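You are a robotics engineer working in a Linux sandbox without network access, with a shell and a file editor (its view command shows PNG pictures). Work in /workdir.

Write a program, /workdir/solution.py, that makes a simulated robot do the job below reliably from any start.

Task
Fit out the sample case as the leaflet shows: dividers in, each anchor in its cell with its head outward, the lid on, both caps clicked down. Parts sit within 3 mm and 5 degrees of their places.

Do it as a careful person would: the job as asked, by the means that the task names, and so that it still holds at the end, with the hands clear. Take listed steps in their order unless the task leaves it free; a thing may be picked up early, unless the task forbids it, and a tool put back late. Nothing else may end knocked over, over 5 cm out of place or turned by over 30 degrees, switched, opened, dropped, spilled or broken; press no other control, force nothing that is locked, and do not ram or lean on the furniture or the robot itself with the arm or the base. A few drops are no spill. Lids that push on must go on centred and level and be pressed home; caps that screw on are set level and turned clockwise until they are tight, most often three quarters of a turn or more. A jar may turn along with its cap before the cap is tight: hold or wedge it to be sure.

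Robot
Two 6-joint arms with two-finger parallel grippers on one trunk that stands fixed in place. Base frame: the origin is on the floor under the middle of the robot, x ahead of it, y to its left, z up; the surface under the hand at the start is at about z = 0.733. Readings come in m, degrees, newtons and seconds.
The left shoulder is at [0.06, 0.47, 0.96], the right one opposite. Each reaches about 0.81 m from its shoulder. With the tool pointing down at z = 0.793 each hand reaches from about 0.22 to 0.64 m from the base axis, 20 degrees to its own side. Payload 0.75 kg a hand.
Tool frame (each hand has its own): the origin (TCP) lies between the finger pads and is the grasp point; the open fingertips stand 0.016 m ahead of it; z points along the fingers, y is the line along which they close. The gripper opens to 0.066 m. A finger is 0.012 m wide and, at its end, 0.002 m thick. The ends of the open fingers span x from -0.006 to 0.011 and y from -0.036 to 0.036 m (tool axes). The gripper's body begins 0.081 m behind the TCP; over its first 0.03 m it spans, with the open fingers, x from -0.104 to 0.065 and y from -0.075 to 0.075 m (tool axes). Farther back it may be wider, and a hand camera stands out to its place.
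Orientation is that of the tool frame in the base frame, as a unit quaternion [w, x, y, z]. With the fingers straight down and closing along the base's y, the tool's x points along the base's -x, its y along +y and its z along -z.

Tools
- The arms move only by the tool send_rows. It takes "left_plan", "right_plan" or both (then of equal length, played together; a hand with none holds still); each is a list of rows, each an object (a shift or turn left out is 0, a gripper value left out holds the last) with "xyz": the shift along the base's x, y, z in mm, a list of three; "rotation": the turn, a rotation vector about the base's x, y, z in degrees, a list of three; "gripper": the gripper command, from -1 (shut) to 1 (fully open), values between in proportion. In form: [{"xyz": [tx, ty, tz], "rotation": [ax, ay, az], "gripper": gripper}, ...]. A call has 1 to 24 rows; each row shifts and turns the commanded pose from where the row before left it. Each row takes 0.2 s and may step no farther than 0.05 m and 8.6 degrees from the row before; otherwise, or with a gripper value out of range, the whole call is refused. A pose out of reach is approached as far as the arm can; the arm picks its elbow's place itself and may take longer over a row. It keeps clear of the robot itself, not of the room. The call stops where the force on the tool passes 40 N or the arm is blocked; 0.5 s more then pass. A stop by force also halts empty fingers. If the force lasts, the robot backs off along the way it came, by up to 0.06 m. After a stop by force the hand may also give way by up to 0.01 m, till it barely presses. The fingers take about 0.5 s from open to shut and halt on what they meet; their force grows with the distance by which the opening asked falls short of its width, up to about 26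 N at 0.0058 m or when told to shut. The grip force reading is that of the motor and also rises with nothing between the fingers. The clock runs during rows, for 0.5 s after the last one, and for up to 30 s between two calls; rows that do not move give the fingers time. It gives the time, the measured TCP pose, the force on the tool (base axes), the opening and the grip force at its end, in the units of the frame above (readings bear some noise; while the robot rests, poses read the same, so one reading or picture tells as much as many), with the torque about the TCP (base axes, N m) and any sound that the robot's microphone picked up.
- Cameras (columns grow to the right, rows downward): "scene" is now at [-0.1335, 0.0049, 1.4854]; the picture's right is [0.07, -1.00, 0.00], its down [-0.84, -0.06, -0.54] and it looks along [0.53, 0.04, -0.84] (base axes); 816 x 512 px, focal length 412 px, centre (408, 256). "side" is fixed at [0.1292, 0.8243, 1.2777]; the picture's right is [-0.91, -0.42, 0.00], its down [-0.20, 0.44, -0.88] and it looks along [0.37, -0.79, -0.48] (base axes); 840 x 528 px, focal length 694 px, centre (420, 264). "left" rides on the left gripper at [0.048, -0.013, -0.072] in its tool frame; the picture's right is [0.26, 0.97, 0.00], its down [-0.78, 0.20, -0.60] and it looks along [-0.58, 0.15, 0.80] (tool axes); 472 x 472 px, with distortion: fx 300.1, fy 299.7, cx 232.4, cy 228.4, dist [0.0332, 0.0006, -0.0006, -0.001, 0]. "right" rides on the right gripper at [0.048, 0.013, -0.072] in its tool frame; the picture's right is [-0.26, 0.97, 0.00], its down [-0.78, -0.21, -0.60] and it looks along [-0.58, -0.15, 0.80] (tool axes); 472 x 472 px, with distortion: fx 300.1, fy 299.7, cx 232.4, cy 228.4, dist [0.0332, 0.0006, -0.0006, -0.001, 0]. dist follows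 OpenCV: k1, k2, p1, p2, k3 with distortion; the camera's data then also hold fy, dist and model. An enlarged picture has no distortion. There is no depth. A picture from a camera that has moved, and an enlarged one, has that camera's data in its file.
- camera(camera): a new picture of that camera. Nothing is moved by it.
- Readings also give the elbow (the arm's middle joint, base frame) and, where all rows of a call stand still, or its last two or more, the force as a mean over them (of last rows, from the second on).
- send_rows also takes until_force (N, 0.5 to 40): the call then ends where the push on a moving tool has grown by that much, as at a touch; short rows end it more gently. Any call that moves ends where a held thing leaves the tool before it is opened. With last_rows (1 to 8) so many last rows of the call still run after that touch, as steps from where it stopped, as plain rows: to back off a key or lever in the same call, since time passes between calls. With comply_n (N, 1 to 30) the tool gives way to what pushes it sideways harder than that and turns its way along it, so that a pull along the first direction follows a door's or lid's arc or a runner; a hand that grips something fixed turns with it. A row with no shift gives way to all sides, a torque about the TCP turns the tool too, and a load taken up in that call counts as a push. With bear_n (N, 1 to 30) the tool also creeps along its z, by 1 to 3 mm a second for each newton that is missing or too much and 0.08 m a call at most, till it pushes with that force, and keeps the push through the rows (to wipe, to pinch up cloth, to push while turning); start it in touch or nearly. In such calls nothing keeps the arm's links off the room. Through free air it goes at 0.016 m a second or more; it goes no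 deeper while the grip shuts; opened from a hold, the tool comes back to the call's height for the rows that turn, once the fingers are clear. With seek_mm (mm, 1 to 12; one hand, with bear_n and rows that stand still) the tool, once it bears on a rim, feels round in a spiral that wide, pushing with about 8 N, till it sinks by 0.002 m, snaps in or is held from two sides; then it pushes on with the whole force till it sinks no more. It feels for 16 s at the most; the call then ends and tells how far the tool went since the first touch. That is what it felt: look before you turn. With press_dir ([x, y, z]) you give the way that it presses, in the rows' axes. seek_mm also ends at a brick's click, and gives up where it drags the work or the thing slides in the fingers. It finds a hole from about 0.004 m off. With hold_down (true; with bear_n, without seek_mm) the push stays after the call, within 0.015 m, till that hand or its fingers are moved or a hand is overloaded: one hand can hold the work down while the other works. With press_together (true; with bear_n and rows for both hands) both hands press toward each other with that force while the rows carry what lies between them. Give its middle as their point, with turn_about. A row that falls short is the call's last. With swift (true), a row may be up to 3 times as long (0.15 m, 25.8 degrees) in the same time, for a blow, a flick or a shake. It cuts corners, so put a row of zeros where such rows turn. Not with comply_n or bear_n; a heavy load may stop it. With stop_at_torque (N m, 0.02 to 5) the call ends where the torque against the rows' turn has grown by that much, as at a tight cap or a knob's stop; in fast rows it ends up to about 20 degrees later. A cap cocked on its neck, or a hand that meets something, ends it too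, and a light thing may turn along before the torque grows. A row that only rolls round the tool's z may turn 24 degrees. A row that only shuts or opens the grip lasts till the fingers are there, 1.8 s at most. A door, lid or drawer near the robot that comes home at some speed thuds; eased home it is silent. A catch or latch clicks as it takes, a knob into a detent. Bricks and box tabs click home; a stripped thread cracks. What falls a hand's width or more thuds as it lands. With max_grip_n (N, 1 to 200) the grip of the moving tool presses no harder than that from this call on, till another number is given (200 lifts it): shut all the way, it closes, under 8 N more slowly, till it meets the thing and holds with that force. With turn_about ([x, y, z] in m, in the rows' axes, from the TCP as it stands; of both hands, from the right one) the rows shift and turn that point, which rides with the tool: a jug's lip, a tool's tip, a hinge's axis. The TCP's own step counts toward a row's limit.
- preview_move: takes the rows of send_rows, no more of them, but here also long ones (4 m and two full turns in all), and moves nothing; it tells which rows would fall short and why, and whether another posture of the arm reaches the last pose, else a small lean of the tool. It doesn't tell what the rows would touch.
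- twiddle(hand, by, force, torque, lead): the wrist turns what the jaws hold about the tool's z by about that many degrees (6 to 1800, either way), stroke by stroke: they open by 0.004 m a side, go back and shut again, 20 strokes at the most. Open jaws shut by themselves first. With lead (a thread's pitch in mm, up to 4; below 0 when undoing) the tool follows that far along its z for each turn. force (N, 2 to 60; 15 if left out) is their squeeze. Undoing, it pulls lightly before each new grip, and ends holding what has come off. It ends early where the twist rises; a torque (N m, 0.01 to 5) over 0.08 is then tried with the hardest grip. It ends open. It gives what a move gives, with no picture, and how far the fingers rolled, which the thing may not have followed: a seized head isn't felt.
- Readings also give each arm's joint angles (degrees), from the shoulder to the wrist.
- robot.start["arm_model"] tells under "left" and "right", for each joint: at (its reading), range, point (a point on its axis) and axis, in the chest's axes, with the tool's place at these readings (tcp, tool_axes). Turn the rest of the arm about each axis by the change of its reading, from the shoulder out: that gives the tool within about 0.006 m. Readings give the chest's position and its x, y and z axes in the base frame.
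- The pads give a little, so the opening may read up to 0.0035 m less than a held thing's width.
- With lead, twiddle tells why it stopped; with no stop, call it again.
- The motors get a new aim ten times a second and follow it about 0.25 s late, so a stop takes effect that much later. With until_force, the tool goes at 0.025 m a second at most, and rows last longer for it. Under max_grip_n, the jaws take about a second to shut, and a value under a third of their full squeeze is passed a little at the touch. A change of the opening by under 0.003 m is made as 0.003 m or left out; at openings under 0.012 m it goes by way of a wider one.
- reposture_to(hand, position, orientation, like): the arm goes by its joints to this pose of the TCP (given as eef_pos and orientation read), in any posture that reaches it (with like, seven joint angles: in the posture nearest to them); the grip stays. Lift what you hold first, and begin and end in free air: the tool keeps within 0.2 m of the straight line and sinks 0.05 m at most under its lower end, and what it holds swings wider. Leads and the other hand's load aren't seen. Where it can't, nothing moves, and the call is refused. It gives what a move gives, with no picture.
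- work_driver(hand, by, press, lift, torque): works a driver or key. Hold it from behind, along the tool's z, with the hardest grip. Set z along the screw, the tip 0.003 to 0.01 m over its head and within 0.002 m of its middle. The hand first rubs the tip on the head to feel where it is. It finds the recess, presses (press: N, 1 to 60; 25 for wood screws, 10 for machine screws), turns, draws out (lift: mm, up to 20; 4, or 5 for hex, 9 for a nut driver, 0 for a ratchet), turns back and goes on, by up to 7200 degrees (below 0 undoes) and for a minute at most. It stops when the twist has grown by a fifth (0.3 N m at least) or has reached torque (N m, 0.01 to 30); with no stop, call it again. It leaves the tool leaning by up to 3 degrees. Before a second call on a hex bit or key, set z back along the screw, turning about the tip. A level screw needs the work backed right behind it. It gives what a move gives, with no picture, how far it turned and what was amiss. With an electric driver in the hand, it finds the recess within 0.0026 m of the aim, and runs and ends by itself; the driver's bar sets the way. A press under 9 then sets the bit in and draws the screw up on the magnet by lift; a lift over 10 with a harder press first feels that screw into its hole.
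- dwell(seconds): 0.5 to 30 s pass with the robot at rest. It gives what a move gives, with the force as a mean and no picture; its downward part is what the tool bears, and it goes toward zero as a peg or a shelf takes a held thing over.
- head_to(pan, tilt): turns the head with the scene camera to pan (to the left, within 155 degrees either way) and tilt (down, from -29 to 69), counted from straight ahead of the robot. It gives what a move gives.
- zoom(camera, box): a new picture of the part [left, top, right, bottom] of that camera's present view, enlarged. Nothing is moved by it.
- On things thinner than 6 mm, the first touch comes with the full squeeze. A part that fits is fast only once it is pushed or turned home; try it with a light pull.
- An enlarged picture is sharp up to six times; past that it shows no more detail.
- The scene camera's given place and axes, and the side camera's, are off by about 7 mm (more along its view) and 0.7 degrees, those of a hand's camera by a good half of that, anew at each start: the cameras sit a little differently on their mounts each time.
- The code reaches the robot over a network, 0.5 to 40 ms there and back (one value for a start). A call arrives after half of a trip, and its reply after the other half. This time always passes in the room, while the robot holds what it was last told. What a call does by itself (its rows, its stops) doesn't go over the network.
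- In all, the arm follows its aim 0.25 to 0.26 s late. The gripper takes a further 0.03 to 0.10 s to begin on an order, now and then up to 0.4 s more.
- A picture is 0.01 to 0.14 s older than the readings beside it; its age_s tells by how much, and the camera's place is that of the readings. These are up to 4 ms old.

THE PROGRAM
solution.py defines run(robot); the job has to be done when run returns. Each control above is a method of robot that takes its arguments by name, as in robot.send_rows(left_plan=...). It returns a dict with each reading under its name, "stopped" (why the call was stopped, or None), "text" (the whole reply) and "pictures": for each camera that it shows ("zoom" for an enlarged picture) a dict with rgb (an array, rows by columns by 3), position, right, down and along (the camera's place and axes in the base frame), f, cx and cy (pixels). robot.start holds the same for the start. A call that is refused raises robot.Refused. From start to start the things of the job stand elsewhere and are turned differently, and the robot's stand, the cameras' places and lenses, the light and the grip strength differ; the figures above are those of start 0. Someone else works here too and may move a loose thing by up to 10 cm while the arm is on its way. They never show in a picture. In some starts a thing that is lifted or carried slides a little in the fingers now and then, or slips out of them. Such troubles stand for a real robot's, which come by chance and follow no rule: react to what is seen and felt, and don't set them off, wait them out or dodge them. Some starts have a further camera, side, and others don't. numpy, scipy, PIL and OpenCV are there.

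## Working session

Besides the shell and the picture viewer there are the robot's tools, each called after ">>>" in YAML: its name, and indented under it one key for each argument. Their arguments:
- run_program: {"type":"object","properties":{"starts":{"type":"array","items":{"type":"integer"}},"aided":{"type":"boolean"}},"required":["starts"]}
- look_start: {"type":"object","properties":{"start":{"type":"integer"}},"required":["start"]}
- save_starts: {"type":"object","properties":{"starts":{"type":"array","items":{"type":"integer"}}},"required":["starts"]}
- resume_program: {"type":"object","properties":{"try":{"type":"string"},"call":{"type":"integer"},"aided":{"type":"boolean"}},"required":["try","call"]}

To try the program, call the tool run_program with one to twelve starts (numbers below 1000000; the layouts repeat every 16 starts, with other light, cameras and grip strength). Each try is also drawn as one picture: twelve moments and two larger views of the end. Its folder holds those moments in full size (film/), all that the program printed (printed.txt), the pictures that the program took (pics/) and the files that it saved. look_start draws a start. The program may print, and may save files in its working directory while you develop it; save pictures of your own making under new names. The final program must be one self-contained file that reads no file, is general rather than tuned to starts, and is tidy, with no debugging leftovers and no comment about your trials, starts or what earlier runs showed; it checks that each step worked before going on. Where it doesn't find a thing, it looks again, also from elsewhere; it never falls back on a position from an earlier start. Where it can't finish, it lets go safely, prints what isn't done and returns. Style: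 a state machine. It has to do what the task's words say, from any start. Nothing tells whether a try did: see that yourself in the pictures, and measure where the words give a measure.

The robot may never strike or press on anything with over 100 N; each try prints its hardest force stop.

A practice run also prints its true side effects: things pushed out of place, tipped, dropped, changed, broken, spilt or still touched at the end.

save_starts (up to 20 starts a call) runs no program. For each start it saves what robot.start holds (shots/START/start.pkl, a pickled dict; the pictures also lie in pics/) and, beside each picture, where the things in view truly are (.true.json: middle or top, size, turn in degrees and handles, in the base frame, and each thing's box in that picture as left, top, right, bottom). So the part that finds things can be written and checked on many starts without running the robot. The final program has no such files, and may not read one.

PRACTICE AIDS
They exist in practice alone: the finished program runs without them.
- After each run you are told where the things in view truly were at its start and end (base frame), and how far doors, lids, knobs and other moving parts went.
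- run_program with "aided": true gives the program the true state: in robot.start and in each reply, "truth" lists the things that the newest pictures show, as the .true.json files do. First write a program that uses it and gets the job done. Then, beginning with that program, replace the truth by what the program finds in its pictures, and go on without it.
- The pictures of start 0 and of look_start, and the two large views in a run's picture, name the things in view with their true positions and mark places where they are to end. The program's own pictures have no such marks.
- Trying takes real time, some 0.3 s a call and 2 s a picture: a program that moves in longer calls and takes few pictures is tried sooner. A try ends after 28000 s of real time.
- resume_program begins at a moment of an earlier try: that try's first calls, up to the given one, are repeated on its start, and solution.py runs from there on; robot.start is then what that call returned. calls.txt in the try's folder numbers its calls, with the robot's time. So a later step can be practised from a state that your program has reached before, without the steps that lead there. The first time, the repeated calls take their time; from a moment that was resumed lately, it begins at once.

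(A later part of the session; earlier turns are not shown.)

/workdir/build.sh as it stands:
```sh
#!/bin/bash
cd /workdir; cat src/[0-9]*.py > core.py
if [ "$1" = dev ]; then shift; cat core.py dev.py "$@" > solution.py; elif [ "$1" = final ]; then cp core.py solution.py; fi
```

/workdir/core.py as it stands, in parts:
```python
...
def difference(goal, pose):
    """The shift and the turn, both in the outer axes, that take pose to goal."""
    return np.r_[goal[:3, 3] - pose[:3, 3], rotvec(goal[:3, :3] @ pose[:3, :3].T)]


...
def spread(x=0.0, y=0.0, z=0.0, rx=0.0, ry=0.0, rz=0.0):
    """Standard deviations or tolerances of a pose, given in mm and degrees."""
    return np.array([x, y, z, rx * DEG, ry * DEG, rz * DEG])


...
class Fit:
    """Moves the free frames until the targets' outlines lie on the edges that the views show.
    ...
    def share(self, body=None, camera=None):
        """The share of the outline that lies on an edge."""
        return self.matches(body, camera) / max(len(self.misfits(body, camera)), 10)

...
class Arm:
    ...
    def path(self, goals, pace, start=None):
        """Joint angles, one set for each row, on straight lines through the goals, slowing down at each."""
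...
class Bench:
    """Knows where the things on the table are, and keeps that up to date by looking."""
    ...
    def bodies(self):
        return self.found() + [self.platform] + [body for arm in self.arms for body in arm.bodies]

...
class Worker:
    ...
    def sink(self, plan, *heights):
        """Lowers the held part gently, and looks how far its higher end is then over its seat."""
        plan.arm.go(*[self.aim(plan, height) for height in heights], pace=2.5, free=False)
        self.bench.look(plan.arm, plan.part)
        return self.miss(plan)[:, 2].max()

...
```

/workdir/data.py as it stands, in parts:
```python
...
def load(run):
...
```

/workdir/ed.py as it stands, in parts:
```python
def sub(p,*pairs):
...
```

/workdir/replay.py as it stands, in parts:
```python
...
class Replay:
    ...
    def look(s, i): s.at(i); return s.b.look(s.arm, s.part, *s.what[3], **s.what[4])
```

```bash
cd /workdir && cat ed.py && cat > tmp/e1.py <<'E'
from ed import sub
sub('70','''begins to go in, and slack how far the fingers open to leave it there.''','''begins to go in, proud the height at which it rests until it is pressed, and slack how far the fingers open
    to leave it there.''',
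'''    seats, symmetries, entry, slack = [], [np.eye(4)], 0, 14''','''    seats, symmetries, entry, proud, slack = [], [np.eye(4)], 0, 0, 14''',
'''    play, perches = spread(0.5, 0.5), [spread(z=z) for z in (0, 5, 10)]''','''    proud, play, perches = 2, spread(0.5, 0.5), [spread(z=z) for z in (0, 5, 10)]''')
sub('88','''        arm, entry = plan.arm, plan.part.entry
''','''        arm, entry, proud = plan.arm, plan.part.entry, plan.part.proud
''','''                if self.sink(plan, -1) > 1.5:''','''                if self.sink(plan, proud - 1) > proud + 1.5:''')
E
PYTHONPATH=. ./py tmp/e1.py; grep -n "PIN_TOP\|^RIM\|LID_PANE\|CASE_X" src/20_models.py | head -20; cat src/80_bench.py
```

```text
def sub(p,*pairs):
    import glob
    if p.isdigit(): p=glob.glob('/workdir/src/%s_*.py'%p)[0]
    s=open(p).read()
    for a,b in zip(pairs[::2],pairs[1::2]):
        if isinstance(a,tuple):
            i=s.index(a[0]); j=s.index(a[1],i+1) if a[1] else len(s); s=s[:i]+b+s[j:]
        else:
            assert s.count(a)>=1,('NOT FOUND',a)
            s=s.replace(a,b)
    open(p,'w').write(s)
5:CASE_X, CASE_Y, WALL = 117.5, 96.5, 8.0
7:PIN_X, PIN_TOP = 125.7, 49.7
11:LID_X, LID_Y, LID_FRAME, LID_HEIGHT, LID_PANE = 135.5, 96.5, 8.0, 4.2, 3.5
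103:    inner_x, inner_y, heights = CASE_X - WALL, CASE_Y - WALL, (FLOOR, RIM)
104:    pieces = [(WOOD, box((-CASE_X, CASE_X), (-CASE_Y, CASE_Y), (0, FLOOR - 0.1))),
108:        pieces += [(WOOD, box((-CASE_X, CASE_X), (s * (inner_y + 3), s * CASE_Y), heights)),
109:                   (WOOD, box((s * (inner_x + 3), s * CASE_X), (-CASE_Y, CASE_Y), heights)),
110:                   (WOOD, box((s * CASE_X, s * LID_X), (-12, 12), (0, RIM))),
111:                   (BRASS, lathe([(RIM, 4), (PIN_TOP - 1.5, 4), (PIN_TOP, 2.5)], 2) + [s * PIN_X, 0, 0])]
140:    pieces = [(BLACK, box((-HANDLE_X, HANDLE_X), (-HANDLE_Y, HANDLE_Y), (LID_PANE, HANDLE_TOP)))]
# ---------------------------------------------------------------------------------------------- bench

TILES = [box((x, x + 390), (y, y + 440), (0, 40)) for x in (150, 500) for y in (-640, -220, 200)]
HAND_PLAY = spread(2, 2, 2, 0.6, 0.6, 0.6)
GRIP_PLAY = spread(3, 0.4, 3, 1, 4, 0.5)
SEEN = 0.5  # the share of its outline by which a thing counts as seen


class Bench:
    """Knows where the things on the table are, and keeps that up to date by looking."""

    def __init__(self, link, arms):
        self.link, self.arms = link, arms
        self.leaflet, self.case = Leaflet("leaflet", leaflet_shape()), Case("case", case_shape())
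        self.rack, self.lid = Rack("rack", rack_shape()), Lid("lid", lid_shape())
        self.dividers = [Divider(self.rack, slot) for slot in range(5)]
        self.anchors = [Anchor(metal, head) for metal in CELL_X for head in CELL_Y]
        self.caps = [Cap(f"{which} cap", cap_shape()) for which in ("first", "second")]
        self.kit = [*self.dividers, *self.anchors, self.lid, *self.caps]
        self.parts = [self.leaflet, self.case, self.rack, *self.kit]
        self.table, self.levelled, self.label_seen = None, False, False
        self.link.act("head_to", pan=0, tilt=52)
        picture = self.link.picture("scene")
        self.camera = Camera("scene", picture, raised(given_pose(picture), -USUAL_TABLE_HEIGHT))
        self.platform = Body("platform", platform_shape(), inverse(given_pose(picture)), self.camera)
        View(self.camera, picture)

    def found(self):
        return [part for part in self.parts if part.known()]

    def scenery(self):
        return [part for part in self.found() if all(part is not arm.held for arm in self.arms)]

    def group(self, part):
        """A part and what lies in it."""
        return [other for other in self.parts if other is part or other.found and other.parent is part]

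    def free_seats(self, part):
        return [seat for seat in part.seats
                if not any(type(other) is type(part) and other.sits_in(seat) for other in self.kit if other is not part)]

    def bodies(self):
        return self.found() + [self.platform] + [body for arm in self.arms for body in arm.bodies]

    def close_up(self, points):
        return View(self.camera, self.link.picture("scene", self.camera.box_around(points)))

    def case_views(self, arms):
        """Close-ups of the case by the head's camera and by those of parked arms."""
        views = [self.close_up(self.case.corners(35))]
        self.follow(self.case, views[0])
        for arm in arms:
            arm.update()
            view = arm.view(apply(self.case.world(), box((-135, 135), (-100, 100), (0, 70))))
            if self.locate_hand(arm, view, 600) or self.locate_hand(arm, view, 600, lost=True):
                views.append(view)
        return views

    # Finding things

    def survey(self):
        """Looks over the whole table with the head's camera."""
        overview = Overview([self.close_up(tile) for tile in TILES], self.table)
        self.confirm([part for part in self.scenery() if part.parent is None], overview.views)
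        if not self.case.found:
            self.find(self.case, overview)
        if self.case.found and all(arm.calibrated for arm in self.arms):
            self.inspect()
        self.find_missing(overview)

    def confirm(self, parts, views):
        """Forgets the things that should be in sight and are not."""
        fits = [Fit(views, self.group(part), self.bodies(), {part: part.play * 4}, 4) for part in parts]
        for part, fit in zip(parts, fits):
            if len(fit.misfits()) > 20 and fit.share() < SEEN:
                fit.undo()
                part.found = False

    def inspect(self, closely=False):
        """Looks into the case from three sides: at its label, at what should be there, and for what has gone missing.

        Only when a hand looks in closely are things forgotten that don't show.
        """
        views = self.case_views(self.arms)
        hands = {view.camera.parent: HAND_PLAY for view in views[1:]}
        Fit(views, self.scenery(), self.bodies(), {self.case: self.case.play, **hands}, 3)
        if not any(anchor.seated() for anchor in self.anchors):
            self.read_label(views)
        for part in self.kit:
            if part.in_case():
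                fit = self.refit_in_case(part, views)
                part.found = not closely or len(fit.misfits()) < 20 or fit.share() > SEEN
        for part in self.kit:
            if not part.found:
                self.find_in_case(part, views)

    def read_label(self, views):
        """Turns the case's frame, if need be, so that the label is on its -y wall."""
        votes = 0
        for side, view in itertools.product((-1, 1), views):
            spots = apply(self.case.world(), box(range(-50, 51, 4), [side * CASE_Y], (12, 15, 22, 25)))
            local = apply(inverse(view.camera.world()), spots)
            pixels = view.pixels(local)
            seen = view.contains(pixels, 2) & (np.abs(view.cast(pixels, self.bodies())[0] - local[:, 2]) < 1)
            facing = side * unit((inverse(self.case.world()) @ view.camera.world())[:3, 3] - [0, side * CASE_Y, 0])[1]
            if seen.sum() > 30 and facing > 0.2:
                red = view.tints(view.sample(pixels[None, seen]))[0, :, :2].sum(axis=1) > 0.5
                votes += side * facing * np.clip(red.mean() / 0.25 - 1, -1, 2)
        self.label_seen = self.label_seen or abs(votes) > 0.1
        if votes > 0.1:
            for part in self.parts:
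                if part.parent is self.case:
                    part.pose = HALF_TURN @ part.pose
            self.case.pose = self.case.pose @ HALF_TURN

    def find_in_case(self, part, views):
        results = [(0.6, part.pose, part.parent, False)]
        for seat in self.free_seats(part):
            part.pose, part.parent, part.found = seat, self.case, True
            fit = self.refit_in_case(part, views)
            results.append((fit.share() * (fit.matches() > 25), part.pose, self.case, True))
        _, part.pose, part.parent, part.found = max(results, key=first)

    def refit_in_case(self, part, views):
        """Fits a part that is in the case. It is taken to rest at its seat's height unless it shows to be stuck higher."""
        last = part.pose
        if not part.seated():
            part.pose = min(part.seats, key=lambda seat: norm(part.miss(seat)))
        fit = self.refit(part, part, views, part.play * 6, [], part.strays)
        resting, part.pose = part.pose, last
        perched = self.refit(part, part, views, spread(3, 3, 4, 3, 3, 2), [], part.perches if fit.share() < 0.6 else [])
        if not part.seated() and perched.share() > max(SEEN, fit.share() + 0.1):
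            return perched
        part.pose = resting
        return fit

    def find_missing(self, overview):
        for part in (self.case, self.rack, self.lid, self.leaflet):
            if not part.found:
                self.find(part, overview)
        if not self.levelled:
            self.level(overview)
        racked = [divider for divider in self.dividers if divider.parent is self.rack and self.rack.found]
        for divider in racked:
            divider.found = True
        self.confirm(racked, overview.views)
        for metal in CELL_X:
            self.find_anchors([a for a in self.anchors if a.metal == metal and not a.found], overview)
        for part in self.caps + self.dividers:
            if not part.found:
                self.find(part, overview)

    def level(self, overview):
        """Corrects the head camera's height and tilt so that the big things lie flat on the table."""
        free = {part: spread(20, 20, rz=2) if part.parent is None else spread(2, 0.3) for part in self.found()}
        for reach in (6, 3):
            Fit(overview.views, [part for part in self.found() if part is not self.leaflet], self.bodies(),
                {**free, self.camera: spread(3, 3, 15, 1, 1, 1)}, reach)
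        overview.layers.clear()
        self.table = overview.table = overview.find_table()
        self.levelled = True

    def try_poses(self, part, poses, views):
        """Fits a part that is not found yet from some poses. Gives the best share of its outline seen, and that pose."""
        targets, free = self.group(part), {part: spread(8, 8, rz=6)}
        if not self.levelled:
            free[self.camera] = spread(0, 0, 15)
        reaches, results = (25, 12, 4) if part.shape.high[1] > 50 else (12, 4), []
        for pose in poses:
            part.place(pose)
            fits = [Fit(views, targets, self.bodies() + targets, free, reach) for reach in reaches]
            pose, sight, eye = part.pose, part.middle() - self.camera.pose[:3, 3], self.camera.pose[2, 3]
            fits[0].undo()
            parallax = sight[:2] / sight[2] * (eye - self.camera.pose[2, 3])
            results.append((fits[-1].share(), shift(*parallax) @ pose))
        return max(results, key=first)

    def find(self, part, overview):
        """Seeks a part by its own colours, and then as anything that covers as much of the table."""
        plan = [apply(inverse(part.world()), member.corners()) * [1, 1, 0] for member in self.group(part)]
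        spots = (spot for pattern in (part.pattern, [(ANY_COLOUR, plan)])
                 for spot, _ in overview.search(pattern, part.height, self.bodies(), 3, part.turns))
        best = part.proof, part.pose, part.parent, False
        for spot in spots:
            share, pose = self.try_poses(part, [spot @ lie for lie in part.lies], overview.views)
            if part is self.rack:
                share, pose = self.try_poses(part, [pose @ shift(y=k * RACK_PITCH) for k in (-1, 0, 1)], overview.views)
            best = max(best, (share, pose, None, True), key=first)
            if share > 0.7:
                break
        _, part.pose, part.parent, part.found = best
        self.label_seen &= part is not self.case or any(anchor.seated() for anchor in self.anchors)

    def find_anchors(self, anchors, overview):
        """Finds anchors of one metal, and tells them apart by their heads."""
        if not anchors:
            return
        spots = overview.search(anchors[0].pattern, Anchor.height, self.bodies(), len(anchors) + 1, Anchor.turns)
        scores, results = np.zeros((len(spots), len(anchors))), {}
        for row, (spot, _) in enumerate(spots):
            view = overview.views[0]
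            if view.camera is self.camera:
                view = self.close_up(apply(spot, patch(60, 20)))
            for column, anchor in enumerate(anchors):
                share, anchor.pose = self.try_poses(anchor, [spot @ lie for lie in anchor.lies], [view])
                scores[row, column] = (share > anchor.proof) * (share - view.mismatch(anchor, Anchor.HEAD, self.bodies()))
                results[row, column] = anchor.pose, scores[row, column] > 0.3
        for row, column in zip(*linear_sum_assignment(-scores)):
            anchors[column].pose, anchors[column].found = results[row, column]

    # Looking from a hand

    def locate_hand(self, arm, view, depth=200, lost=False):
        """Fits a hand's pose to what its camera sees at about that depth. Tells whether it fitted."""
        doubt, predicted = arm.calibration.doubt(arm.drive.joints()) + lost * np.diag(3 * HAND_PLAY) ** 2, arm.hand.pose
        deviations = np.repeat([np.sqrt(np.trace(doubt[k:k + 3, k:k + 3]) / 3) for k in (0, 3)], 3)
        reach = min(25.0, 2.5 * (deviations[0] + depth * deviations[3]))
        guesses = np.random.default_rng(0).multivariate_normal(np.zeros(6), 2 * doubt, 24 if deviations[0] > 4 else 0)
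        results = []
        for guess in [np.zeros(6), *guesses]:
            arm.hand.pose = moved(predicted, guess)
            for distance in (reach, 8) if reach > 8 else (reach,):
                fit = Fit([view], self.scenery(), self.bodies(), {arm.hand: deviations}, distance)
            results.append((fit.share(), arm.hand.pose))
            if fit.share() > 0.7:
                break
        share, pose = max(results, key=first)
        arm.hand.pose = pose if share > 0.4 else predicted
        return share > 0.4

    def refit(self, part, frame, views, play, guesses, far_guesses=()):
        """Fits a part by moving a frame, from where that is and from guesses around it. Gives the best fit."""
        start, results = frame.pose, []
        for guess, enough in [(g, 0.93) for g in (spread(), *guesses)] + [(g, 0.7) for g in far_guesses]:
            if results and max(results, key=first)[0] > enough:
                break
            frame.pose = start
            frame.nudge(guess)
            for reach in (5, 3):
                fit = Fit(views, [part], self.bodies(), {frame: play}, reach)
            results.append((fit.share() - 0.01 * bool(results), frame.pose, fit))
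        _, frame.pose, fit = max(results, key=first)
        return fit

    def refit_in_hand(self, arm, views):
        """Fits a held part. It is taken not to have slipped or rolled unless that clearly shows."""
        part = arm.held
        best = self.refit(part, arm.grip, views, GRIP_PLAY, SLIDES)
        doubts = [(arm.grip, PINCH, GRIP_PLAY, part.slips)] * (best.share() < 0.7)
        doubts += [(part, part.pose, part.twist * 3, [part.twist * k for k in (-5, 5, -10, 10)])] * any(part.twist)
        for frame, start, play, guesses in doubts:
            last, frame.pose = frame.pose, start
            fit = self.refit(part, frame, views, play, guesses)
            if fit.share() > best.share() + 0.08:
                best = fit
            else:
                frame.pose = last
        return best

    def follow(self, part, view):
        """Refits a thing that may have shifted a little on the table, in a view of the head's camera."""
        before, results = part.pose, []
        for reach in (3, 12, 25):
            part.pose = before
            Fit([view], [part], self.bodies(), {part: spread(reach, reach, rz=reach / 3)}, reach)
            fit = Fit([view], [part], self.bodies(), {part: spread(1, 1, rz=0.3)}, 3)
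            if len(fit.misfits()) < 20 or fit.share() > 0.72:
                return
            results.append((fit.share(), part.pose))
        share, part.pose = max(results, key=first)
        if share < SEEN:
            part.pose = before
            raise Setback(f"the {part.name} is not where it was")

    def look(self, arm, part=None):
        """Measures the hand, the part that it holds or is about to take, and what lies around them."""
        around = arm.hand.pose[:3, 3] if part is None else part.middle()
        at_case = part is not None and norm(around - self.case.middle()) < 170
        views = [arm.view()] + (self.case_views([other for other in self.arms if other is not arm]) if at_case else
                                [self.close_up(apply(shift(*around[:2], 30), patch(130, 200)))])
        free = {other: other.play for other in self.scenery()}
        free.update({view.camera.parent: HAND_PLAY for view in views if view.camera is not self.camera})
        if not self.locate_hand(arm, views[0]) and part is None:
            raise Setback(f"the {arm.side} camera does not see what it should")
        if part is not None:
            if part is arm.held:
                fit = self.refit_in_hand(arm, views)
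                free[arm.grip], free[part] = spread(1, 0.3, 1, 0.5, 1, 0.3), part.twist
            elif part.parent is self.case:
                fit = self.refit_in_case(part, views)
            else:
                fit = self.refit(part, part, views, part.play * 6, part.strays)
            if fit.share() < 0.4:
                part.found = part.parent is not self.case
                raise Setback(f"the {part.name} is not where it was")
        fit = Fit(views, self.found(), self.bodies(), free, 3)
        for each in self.arms:
            if each.hand in free:
                each.seen_at(fit.covariance(each.hand) if fit.share(camera=each.camera) > 0.4 else None)
        return fit

    def search(self, arm):
        """Looks for missing things with the camera of a hand."""
        view = arm.view()
        self.locate_hand(arm, view)
        overview = Overview([view])
        self.table = overview.table = overview.table | self.table
        self.find_missing(overview)
```

```bash
cd /workdir && cat > tmp/e1.py <<'E'
from ed import sub
sub('88','''            if self.sink(plan, entry + 2, entry - 5) < entry - 0.9 and self.sink(plan, entry - 11) < entry - 4:
''','''            if self.sink(plan, entry + 2, entry - 5) < entry - 0.9 and self.sink(plan, entry + proud - 11) < entry - 4:
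''')
E
PYTHONPATH=. ./py tmp/e1.py; cat replay.py | head -80; cat tmp/t60.py; grep -n "^FLOOR\|RIM =" src/20_models.py; sed -n 1,20p src/20_models.py
```

```text
"""Replay(run).at(i): bench as it was before the look whose last picture is log entry i"""
from core import *; import core, data, pickle, copy
exec(open('/workdir/dev.py').read().split('def tpose')[0]); exec('def frames_of' + open('/workdir/dev.py').read().split('def frames_of')[1].split('def snap')[0])
class Replay:
    class Refused(Exception): pass
    def __init__(s, run):
        s.log, P = data.load(run); s.P = {o['i']: o for o in P}; s.start = dict(s.log[0][2]); s.start['pictures'] = {c: dict(p, rgb=np.zeros(p['shape'])) for c, p in s.start['pictures'].items()}
        s.snaps = {i: o['snap'][-1] for i, (n, k, o) in enumerate(s.log) if 'snap' in o}; s.i = 0
        s.link = Link(s); s.b = b = Bench(s.link, [Arm(s.link, k) for k in ('left', 'right')])
    def head_to(s, **k): return s.start
    def zoom(s, camera, box):
        s.i = min(i for i in s.P if i > s.i and s.P[i]['cam'] == camera); return dict(pictures={'zoom': data.pic(s.P[s.i])})
    def at(s, i):
        s.i = i = max(k for k in s.snaps if k < i); S = s.snaps[i]; F = frames_of(s.b); s.link.readings = s.P[min(k for k in s.P if k > i)]['last']
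        for n, (pose, par, found, tint) in S['frames'].items(): F[n].pose, F[n].parent, F[n].found, F[n].last_tint, F[n].first_tint = pose, F.get(par), found, tint, tint
        for a in s.b.arms:
            c = a.calibration; c.errors, c.covariance, a.correction, h = S['arms'][a.side]; a.plan = Plan(a, F[h], None, None, True) if h else None; a.calibrated = True; c.chain = c.given.adjusted(c.errors); c.sightings = []
        s.b.table = S['table']; w = S['what']; s.what = w
        if w[0] == 'look': s.arm, s.part = s.b.arms[w[1] == 'right'], F.get(w[2])
        return s.b
    def look(s, i): s.at(i); return s.b.look(s.arm, s.part, *s.what[3], **s.what[4])
"""t60 RUN call: replay a look, with the refits printed and drawn"""
import sys; sys.path.insert(0,'/workdir')
from replay import *
np.set_printoptions(precision=1,suppress=True,linewidth=200)
ims=[]
def draw(fit):
    row=[]
    for view in dict.fromkeys(o.view for o in fit.outlines):
        im = np.uint8(np.clip(view.rgb[..., ::-1] * 1.25, 0, 255)).copy()
        for o in fit.outlines:
            if o.view is view:
                for p, m in zip(view.project(apply(o.body.world(), o.points)), o.misfit):
                    cv2.circle(im, (int(p[0] * 8), int(p[1] * 8)), 9, (0, 255, 0) if abs(m) < 1.5 else (255, 0, 255), -1, cv2.LINE_AA, 3)
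        row.append(cv2.copyMakeBorder(im, 0, 512 - len(im), 0, 0, cv2.BORDER_CONSTANT))
    r=np.hstack(row); ims.append(cv2.copyMakeBorder(r,0,0,0,1760-r.shape[1],cv2.BORDER_CONSTANT))
real=Bench.refit
def refit(s,part,frame,views,*a):
    b4=frame.pose; f=real(s,part,frame,views,*a); print('  refit',part.name,'%.2f'%f.share(),[('%.2f'%f.share(None,v.camera),len(f.misfits(None,v.camera))) for v in views],difference(frame.pose,b4)/U); draw(f); return f
Bench.refit=refit
real2=Bench.locate_hand
def lh(s,arm,view,*a,**k):
    b4=arm.hand.pose; r=real2(s,arm,view,*a,**k); print('  locate',arm.side,r,difference(arm.hand.pose,b4)/U,'corr',arm.correction/U); return r
Bench.locate_hand=lh
R=Replay('runs/'+sys.argv[1])
for i in sys.argv[2:]:
    print(i)
    try: R.look(int(i))
    except Setback as e: print('  ',e)
im=np.vstack(ims); im=im[:,:np.flatnonzero(im.any(axis=(0,2))).max()]
k=min(1,1100/len(im)); cv2.imwrite('tmp/m.png',cv2.resize(im,None,fx=k,fy=k,interpolation=cv2.INTER_AREA))
6:FLOOR, RIM = 6.0, 36.0
# --------------------------------------------------------------------------------------------- models

TABLE, WOOD, FELT, RED, WHITE, BLACK, GOLD, SILVER, BRASS, RACK, PAPER, UNKNOWN = range(12)

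CASE_X, CASE_Y, WALL = 117.5, 96.5, 8.0
FLOOR, RIM = 6.0, 36.0
PIN_X, PIN_TOP = 125.7, 49.7
CROSS_HALF, LONG_HALF, DIVIDER_HEIGHT = 91.0, 112.0, 29.0
GROOVES = (-54.0, -18.0, 18.0, 54.0)
RACK_PITCH, RACK_FLOOR = 26.0, 9.0
LID_X, LID_Y, LID_FRAME, LID_HEIGHT, LID_PANE = 135.5, 96.5, 8.0, 4.2, 3.5
HANDLE_X, HANDLE_Y, HANDLE_TOP = 5.9, 30.0, 22.7
CAP_RADIUS, CAP_HEIGHT = 10.0, 17.7
SLEEVE_RADIUS, WASHER_RADIUS = 7.0, 12.0
FINGERTIP, FULL_GAP = 16.0, 66.0
USUAL_TABLE_HEIGHT = 733.0

# The leaflet's plan, seen from the labelled side: x to the right, y to the back.
CELL_X = {GOLD: -55.5, SILVER: 55.5}
CELL_Y = {"eye": 72.0, "hook": 36.0, "dome": 0.0, "stud": -36.0, "countersunk": -72.0}
```

```bash
cd /workdir && cat > tmp/t66.py <<'E'
"""t66 RUN step: shares of follow() at the three reaches"""
import sys; sys.path.insert(0,'/workdir')
from replay import *
np.set_printoptions(precision=1,suppress=True,linewidth=200)
class Done(Exception): pass
def follow(self, part, view):
    before, out = part.pose, []
    for reach in (3, 12, 25):
        part.pose = before
        Fit([view], [part], self.bodies(), {part: spread(reach, reach, rz=reach / 3)}, reach)
        fit = Fit([view], [part], self.bodies(), {part: spread(1, 1, rz=0.3)}, 3)
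        d=difference(part.pose,before)/U
        out.append('%.2f %s'%(fit.share(),d[[0,1,5]]))
    print(R.i,*out); raise Done
Bench.follow=follow
R=Replay('runs/'+sys.argv[1])
I=[i for i,s in R.snaps.items() if s['what'][0]=='look' and i>=int(sys.argv[3])]
for i in I[::int(sys.argv[2])]:
    try: R.look(i+1)
    except (Done,Setback): pass
E
ls runs | tail -20; ./py tmp/t66.py 052_start153 1 268 | head -12; ./py tmp/t66.py 047_start155 14 0
```

```text
044_start140
045_start140
046_start140
047_start136
047_start140
047_start144
047_start148
047_start149
047_start150
047_start151
047_start153
047_start154
047_start155
047_start157
047_start162
048_start153
049_start153
050_start153
051_start153
052_start153
272 0.83 [0. 0. 0.] 0.83 [0. 0. 0.] 0.83 [0. 0. 0.]
276 0.82 [0. 0. 0.] 0.82 [0. 0. 0.] 0.82 [0. 0. 0.]
282 0.79 [-3.2  0.2  1.3] 0.80 [-3.2  0.2  1.3] 0.80 [-3.2  0.2  1.3]
287 0.80 [ 0.1 -0.1 -0. ] 0.80 [ 0.1 -0.1 -0.1] 0.80 [ 0.1 -0.1 -0.1]
292 0.81 [ 0.1 -0.  -0.1] 0.81 [ 0.1 -0.  -0.1] 0.81 [ 0.1 -0.  -0.1]
296 0.81 [ 0.1 -0.  -0. ] 0.81 [ 0.1 -0.  -0. ] 0.81 [ 0.1 -0.  -0. ]
299 0.80 [ 0.1 -0.  -0. ] 0.80 [ 0.1 -0.  -0. ] 0.80 [ 0.1 -0.  -0. ]
303 0.80 [ 0.1  0.  -0. ] 0.80 [ 0.1  0.  -0. ] 0.80 [ 0.1  0.  -0. ]
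311 0.81 [ 0.1 -0.  -0. ] 0.81 [ 0.1 -0.  -0. ] 0.81 [ 0.1 -0.  -0. ]
208 0.98 [-0.  0.  0.] 0.98 [-0.  0.  0.] 0.98 [-0.  0.  0.]
375 0.90 [ 0. -0. -0.] 0.90 [ 0. -0. -0.] 0.90 [ 0. -0. -0.]
505 0.93 [ 0. -0. -0.] 0.93 [ 0. -0. -0.] 0.93 [ 0. -0. -0.]
649 0.89 [ 0.2  0.  -0. ] 0.89 [ 0.2  0.  -0. ] 0.89 [ 0.2  0.  -0. ]
718 0.92 [0.1 0.1 0. ] 0.92 [0.1 0.1 0. ] 0.92 [0.1 0.1 0. ]
787 0.92 [ 0.1  0.  -0. ] 0.92 [ 0.1  0.  -0. ] 0.92 [ 0.1  0.  -0. ]
864 0.93 [-0. -0. -0.] 0.93 [-0. -0. -0.] 0.93 [-0. -0. -0.]
934 0.93 [-0.1 -0.1 -0.1] 0.93 [-0.1 -0.1 -0.1] 0.93 [-0.1 -0.1 -0.1]
1007 0.79 [0.1 0.  0. ] 0.79 [0.1 0.  0. ] 0.80 [0.1 0.  0. ]
1079 0.79 [ 0.1 -0.1  0. ] 0.79 [ 0.1 -0.1  0. ] 0.79 [ 0.1 -0.1  0. ]
1153 0.81 [ 0.1  0.  -0. ] 0.81 [ 0.1  0.  -0. ] 0.81 [ 0.1  0.  -0. ]
```

```bash
cd /workdir && head -30 tmp/t61.py; head -30 tmp/t62.py; cat tmp/t56.py; for r in 025_start123 047_start153 052_start153; do echo == $r; grep -n "Setback\|SOUND" runs/$r/printed.txt | cut -c1-160 | head -20; done
```

```text
import glob,re,numpy as np
np.set_printoptions(precision=1,suppress=True,linewidth=200)
n=0; Y=[]
for d in sorted(glob.glob('runs/02[4-5]*')+glob.glob('runs/04[1-7]*')):
    last=None; out=[]
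    for l in open(d+'/printed.txt'):
        m=re.match(r'\s*(\d+)\s+\d+ look (\w) (.*?) (\d\.\d\d.*) dh .* grip \[(.*)\]',l)
        if m:
            g=np.array(m[5].split(),float); sh=np.array(m[4].split(),float)[3:]
            if last is None: Y.append(g)
            last=(m[1],m[3],g,sh)
        elif ' gap ' in l and last:
            n+=1
            if abs(last[2][[0,2]]).max()>4 or abs(last[2][4])>7: out.append('%s %s %s'%(last[0],last[1].replace(' anchor',''),last[2][[0,2,4]].round(0)))
            last=None
    if out: print(d[5:],'; '.join(out))
print(n); Y=np.array(Y); print(np.percentile(abs(Y),[50,90,99],axis=0))
import glob,re,numpy as np,sys
for d in sys.argv[1:]:
    seq=[]; out=[]
    for l in open('runs/'+d+'/printed.txt'):
        m=re.match(r'\s*(\d+)\s+\d+ look (\w) (.*?) (\d\.\d\d.*) dh .* grip \[(.*)\]',l)
        if m: seq.append((m[3],np.array(m[5].split(),float)[[0,2,4]]))
        elif ' gap ' in l and seq:
            f=lambda g:','.join('%d'%round(v) for v in g)
            out.append(''.join(w[0] for w in seq[0][0].split())+' '+f(seq[0][1])+('>'+f(seq[-1][1]) if abs(seq[0][1]-seq[-1][1]).max()>2 else '')); seq=[]
    print(d,' | '.join(out))
import pickle,sys,numpy as np
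sys.path.insert(0,'/workdir')
from core import *
np.set_printoptions(precision=1,suppress=True,linewidth=200)
def tpose(t): return shift(*np.array(t['centre']) * 1000) @ turn(z=t['yaw'] * DEG)
log=pickle.load(open(f'runs/{sys.argv[1]}/log.pkl','rb')); last=None; side=sys.argv[4]
for i in range(int(sys.argv[2]),int(sys.argv[3])):
    o=log[i][2]; T={t['name']:t for t in o.get('truth') or []}
    if 'wooden sample case' not in T or log[i][0]!='send_rows': continue
    c=T['wooden sample case']
    s=(c['centre'],c['yaw'],c.get('tilt'),c['foot_top_z'],[np.array(T[n+' anchor']['centre'][:2])*1000 for n in ('gold eye','silver eye','silver hook','silver countersunk') if n+' anchor' in T])
    print(i,len(log[i][1].get(side+'_plan',[])),np.array(o[side+'_eef_pos'])*1000,o[side+'_force'],o.get('heard'),*(s if str(s)!=last else ())); last=str(s)
== 025_start123
294:Setback: the left arm can't take the pose for the gold hook anchor.
895:1369 2051    SOUND heard: snap
896:1370 2053    SOUND heard: pop
960:1468 2179    SOUND heard: snap
== 047_start153
475:Setback: the silver hook anchor has rolled on.
746:1150 1642    SOUND heard: snap
795:1224 1735    SOUND heard: snap
== 052_start153
149: 232 1953    SOUND heard: snap
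197: 306 2047    SOUND heard: snap
```

```bash
cd /workdir && ./py tmp/t62.py 025_start123 047_start153 052_start153; ./py tmp/t56.py 052_start153 270 285 right; ./py tmp/t56.py 052_start153 270 285 left | cut -c1-80;  ./py tmp/t56.py 047_start153 1138 1148 left; ./py tmp/t56.py 025_start123 1360 1372 left
```

```text
025_start123 gha 0,0,0 | gsa 0,0,0 | sda 0,0,0 | sc -1,0,-1 | cd 1,2,0 | ld1 0,0,0 | ld2 1,0,0 | ld3 1,0,0 | ld4 0,1,0 | gea 0,-1,1 | gha 1,-1,0 | gda 0,0,0 | gsa 0,0,0 | gca 0,1,-1 | sea 0,-1,0 | sha 0,0,0 | sha 0,0,1 | sda 0,0,0 | ssa 0,0,0 | sca 0,0,0 | l 0,0,0 | fc 0,-1,1>0,-1,6 | sc 0,0,-1>0,-2,-9
047_start153 sc 0,-1,-1 | cd 0,0,0 | ld1 0,0,0 | ld2 0,2,-2 | ld3 1,0,0 | ld4 1,0,0 | gea 0,1,8 | gha 0,0,0 | gha 0,0,0 | gda -1,1,0 | gsa 0,0,0 | gca 0,0,0 | sea 0,-1,1 | sha 0,0,0 | sha 1,-1,0 | sda 0,1,0 | ssa 1,0,0 | sca 0,0,0 | l 0,0,0 | fc 0,0,0 | sc 1,-1,-1>1,-2,-4
052_start153 fc 0,-1,-1 | l 0,-1,0 | l -1,0,0 | fc -1,0,-1>0,0,-3 | sc 0,-2,-1>0,-2,-4
270 6 [ 372.8 -101.1  786.2] [-9.9, -9.7, 5.3] None [0.36, 0.017, 0.749] -87.0 0 [0.724, 0.774] [array([429.,  77.]), array([436., -34.]), array([400., -35.]), array([291., -42.])]
274 5 [ 372.9 -101.2  786.1] [-9.9, -10.6, 5.7] None
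278 5 [ 372.7 -101.   785.7] [2.2, 1.5, 7.0] None [0.357, 0.018, 0.749] -85.0 0 [0.724, 0.774] [array([429.,  78.]), array([436., -33.]), array([400., -35.]), array([291., -42.])]
279 3 [ 372.6 -101.2  785.8] [-2.0, -1.6, 0.2] None
280 2 [ 372.6 -101.2  786. ] [-2.8, -3.8, -2.1] None
284 2 [ 372.5 -101.3  786.1] [1.4, 2.3, -1.4] None [0.357, 0.018, 0.749] -85.0 0 [0.724, 0.774] [array([429.,  78.]), array([435., -33.]), array([400., -35.]), array([291., -42.])]
270 0 [ 298.2  519.6 1026.4] [-0.8, -1.5, -5.2] None [0.36, 0.017, 0.749] -87.0 
274 0 [ 298.2  519.6 1026.4] [-0.8, -2.0, -5.1] None
278 0 [ 298.2  519.6 1026.5] [-0.9, -2.4, -5.7] None [0.357, 0.018, 0.749] -85.0
279 0 [ 298.2  519.6 1026.5] [-1.0, -1.5, -5.8] None
280 0 [ 298.3  519.6 1026.5] [0.7, -2.0, -5.3] None
284 0 [ 298.3  519.6 1026.5] [-1.1, -2.1, -5.3] None [0.357, 0.018, 0.749] -85.0
1138 8 [351.9 144.5 803.7] [0.7, -1.2, 1.8] None [0.36, 0.018, 0.749] -87.0 0 [0.724, 0.774] [array([429.,  77.]), array([436., -34.]), array([400., -35.]), array([291., -42.])]
1142 7 [351.9 144.2 798.3] [-0.1, -0.6, 5.3] None
1143 7 [352.  144.1 798.1] [1.6, -1.1, 15.6] None [0.36, 0.019, 0.749] -87.0 0 [0.724, 0.774] [array([429.,  75.]), array([434., -36.]), array([395., -34.]), array([290., -41.])]
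1144 4 [351.8 144.5 798.3] [-3.1, 3.3, 2.3] None
1145 2 [351.6 144.7 798.6] [-0.8, 1.1, -1.3] None
1146 9 [351.9 144.9 798.3] [0.6, -0.1, 17.1] None
1147 5 [351.8 145.1 798.5] [1.3, -0.4, 0.1] None
1362 0 [ 277.3  524.5 1035.9] [-4.3, -2.2, -5.7] None [0.376, 0.044, 0.764] -90.0 0 [0.739, 0.789] [array([447., 100.]), array([448., -13.]), array([415., -12.]), array([304., -11.])]
1363 0 [ 277.3  524.5 1035.9] [-5.8, -2.8, -4.4] None
1364 0 [ 277.3  524.5 1035.9] [-5.7, -2.9, -4.7] None
1365 0 [ 277.3  524.5 1035.9] [-5.7, -2.6, -4.9] None
1366 0 [ 277.3  524.5 1035.9] [-5.0, -2.9, -3.6] None [0.373, 0.044, 0.764] -89.0 0 [0.739, 0.789] [array([446., 100.]), array([448., -12.]), array([414., -11.]), array([304., -12.])]
1367 0 [ 277.3  524.5 1035.9] [-5.5, -3.5, -4.0] None
1368 0 [ 277.3  524.5 1035.9] [-5.0, -2.6, -4.7] None
1369 0 [ 277.3  524.5 1036. ] [-5.4, -2.6, -4.8] snap
1370 0 [ 277.3  524.5 1036. ] [-5.1, -3.0, -3.9] pop
1371 0 [ 277.3  524.5 1036. ] [-5.2, -2.9, -4.5] None
```

```bash
cd /workdir && cat > tmp/t67.py <<'E'
import pickle,sys,glob,numpy as np
for d in sorted(sum([glob.glob('runs/'+p+'*') for p in sys.argv[1:]],[])):
    try: log=pickle.load(open(d+'/log.pkl','rb'))
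    except Exception: continue
    out=[]
    for i,(n,k,o) in enumerate(log):
        if o.get('heard') and 'snap' in str(o['heard']):
            side='left' if 'left_plan' in k else 'right'
            F=[log[j][2][side+'_force'][2] for j in range(i-40,i+1) if side+'_plan' in log[j][1] and log[j][2][side+'_force'][2]>11]
            out.append('%s:%s'%(side[0],np.round(F).astype(int).tolist()))
    print(d[5:],*out)
E
./py tmp/t67.py 024 025 041 042 047
```

```text
024_start1 r:[17] l:[12, 17, 21]
024_start11 r:[16] l:[17]
024_start3
024_start4
024_start6 r:[16, 22] l:[15]
024_start7 l:[18, 26] r:[15, 21]
024_start8 r:[16] l:[17]
024_start9 l:[17] r:[17, 22]
025_start112 r:[16] l:[17, 24]
025_start113 r:[16] l:[17, 22]
025_start114 l:[17] r:[15]
025_start115 l:[15] r:[17, 22]
025_start116
025_start117 r:[16, 20, 27] l:[12, 20, 22]
025_start118 l:[16, 20] r:[18, 22]
025_start119 l:[17] r:[17]
025_start120 r:[17, 22] l:[19, 23]
025_start121 r:[14] l:[18, 24]
025_start122
025_start123 r:[18, 22, 26] l:[18, 25]
041_start136
041_start137 l:[14, 17] r:[14]
041_start138 l:[] r:[17, 18]
041_start139 r:[13] l:[16, 18]
041_start140 l:[15, 18] r:[16, 19, 20]
041_start141 l:[11, 18, 20, 20] r:[15, 17, 20]
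041_start142 l:[14] r:[17]
041_start143 l:[13, 17, 20, 22] l:[15, 17]
041_start144 l:[14, 15] r:[14, 18, 19]
041_start145 l:[11, 15, 18] r:[14, 18]
041_start146 r:[14, 17] l:[16, 18]
041_start147 l:[14] r:[15, 18, 22, 24]
042_start140
047_start136 r:[16, 18, 20] l:[14, 16]
047_start140 l:[15, 18, 19] r:[15, 20]
047_start144
047_start148
047_start149 r:[13] l:[12, 14, 16, 20]
047_start150 r:[15] l:[14]
047_start151 l:[15, 19] r:[14, 17, 18]
047_start153 l:[16, 17, 21] r:[14]
047_start154 l:[14] r:[15, 18, 21]
047_start155 r:[14, 17] l:[17]
047_start157
047_start162
```

```bash
cd /workdir && cat > tmp/e1.py <<'E'
from ed import sub
sub('88','for force in (12, 16, 20, 24, 29):','for force in (22, 29):')
E
PYTHONPATH=. ./py tmp/e1.py; ./build.sh dev tmp/common.py; rm -rf tmp/src_053; cp -r src tmp/src_053; awk 'length>120{print FILENAME": "FNR}' src/*; cat mock.py | head -20; df -h /workdir | tail -1
```

```text
src/80_bench.py: 40
src/80_bench.py: 125
src/80_bench.py: 164
src/80_bench.py: 206
src/85_plans.py: 219
"""kinematic stand-in for the robot (no contact physics): python3 mock.py LAYOUT ; output in tmp/mock<LAYOUT>/"""
import pickle, sys, os, numpy as np, cv2
import core as C; from core import *
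import data, viz
class Mock:
    class Refused(Exception): pass
    def __init__(s,n):
        s.rng=np.random.default_rng(n); n%=16; s.start=st=pickle.load(open(f'/workdir/shots/{n}/start.pkl','rb')); L,s.table,cam=pickle.load(open('/workdir/tmp/layouts.pkl','rb'))[n]
        log,P=data.load(f'/workdir/runs/00{7+n//8}_start{n}'); s.full=P[0]['pic']; B,s.z0=viz.truth_bodies(P[0]['truth']); s.cam=cam; s.t=0; s.on_move=None
        s.b=b=Bench(type('L',(),dict(act=lambda *a,**k:0,picture=lambda *a:st['pictures']['scene']))(),[]); T={x.name:x.pose for x in B}
        for p in b.parts: p.pose=L.get(p.name,T.get(p.name)); p.found=True; p.parent=None
        if np.cos(yaw_of(b.case.pose)-yaw_of(T['wooden sample case']))<0: b.case.pose=b.case.pose@HALF_TURN
        s.extra=[Body('pl',platform_shape(),shift(z=-s.z0)),Body('label',Shape([(RED,box((-60,60),(-96.7,-96),(8,28)))]),parent=b.case)]
        s.A={}
        class Lk: robot=s; readings=st
        for side in ('left','right'):
            d=Drive(Lk,side); e=s.rng.normal(size=15)*Calibration.PRIOR*.9; e[6:12]=[0,0,733-s.z0,0,0,0]
            m=inverse(d.pose())@given_pose(st['pictures'][side])
            s.A[side]=dict(d=d,q=d.joints(),cmd=d.command,true=d.chain.adjusted(e),gap=66.,want=66.,held=None,m=m,mt=m@shift(*s.rng.normal(size=3)*3),hand=Body('h',palm_shape()))
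            s.A[side]['hand'].pose=s.A[side]['true'].forward(d.joints())[0]
/dev/vda        252G   24G   58G  30% /
```

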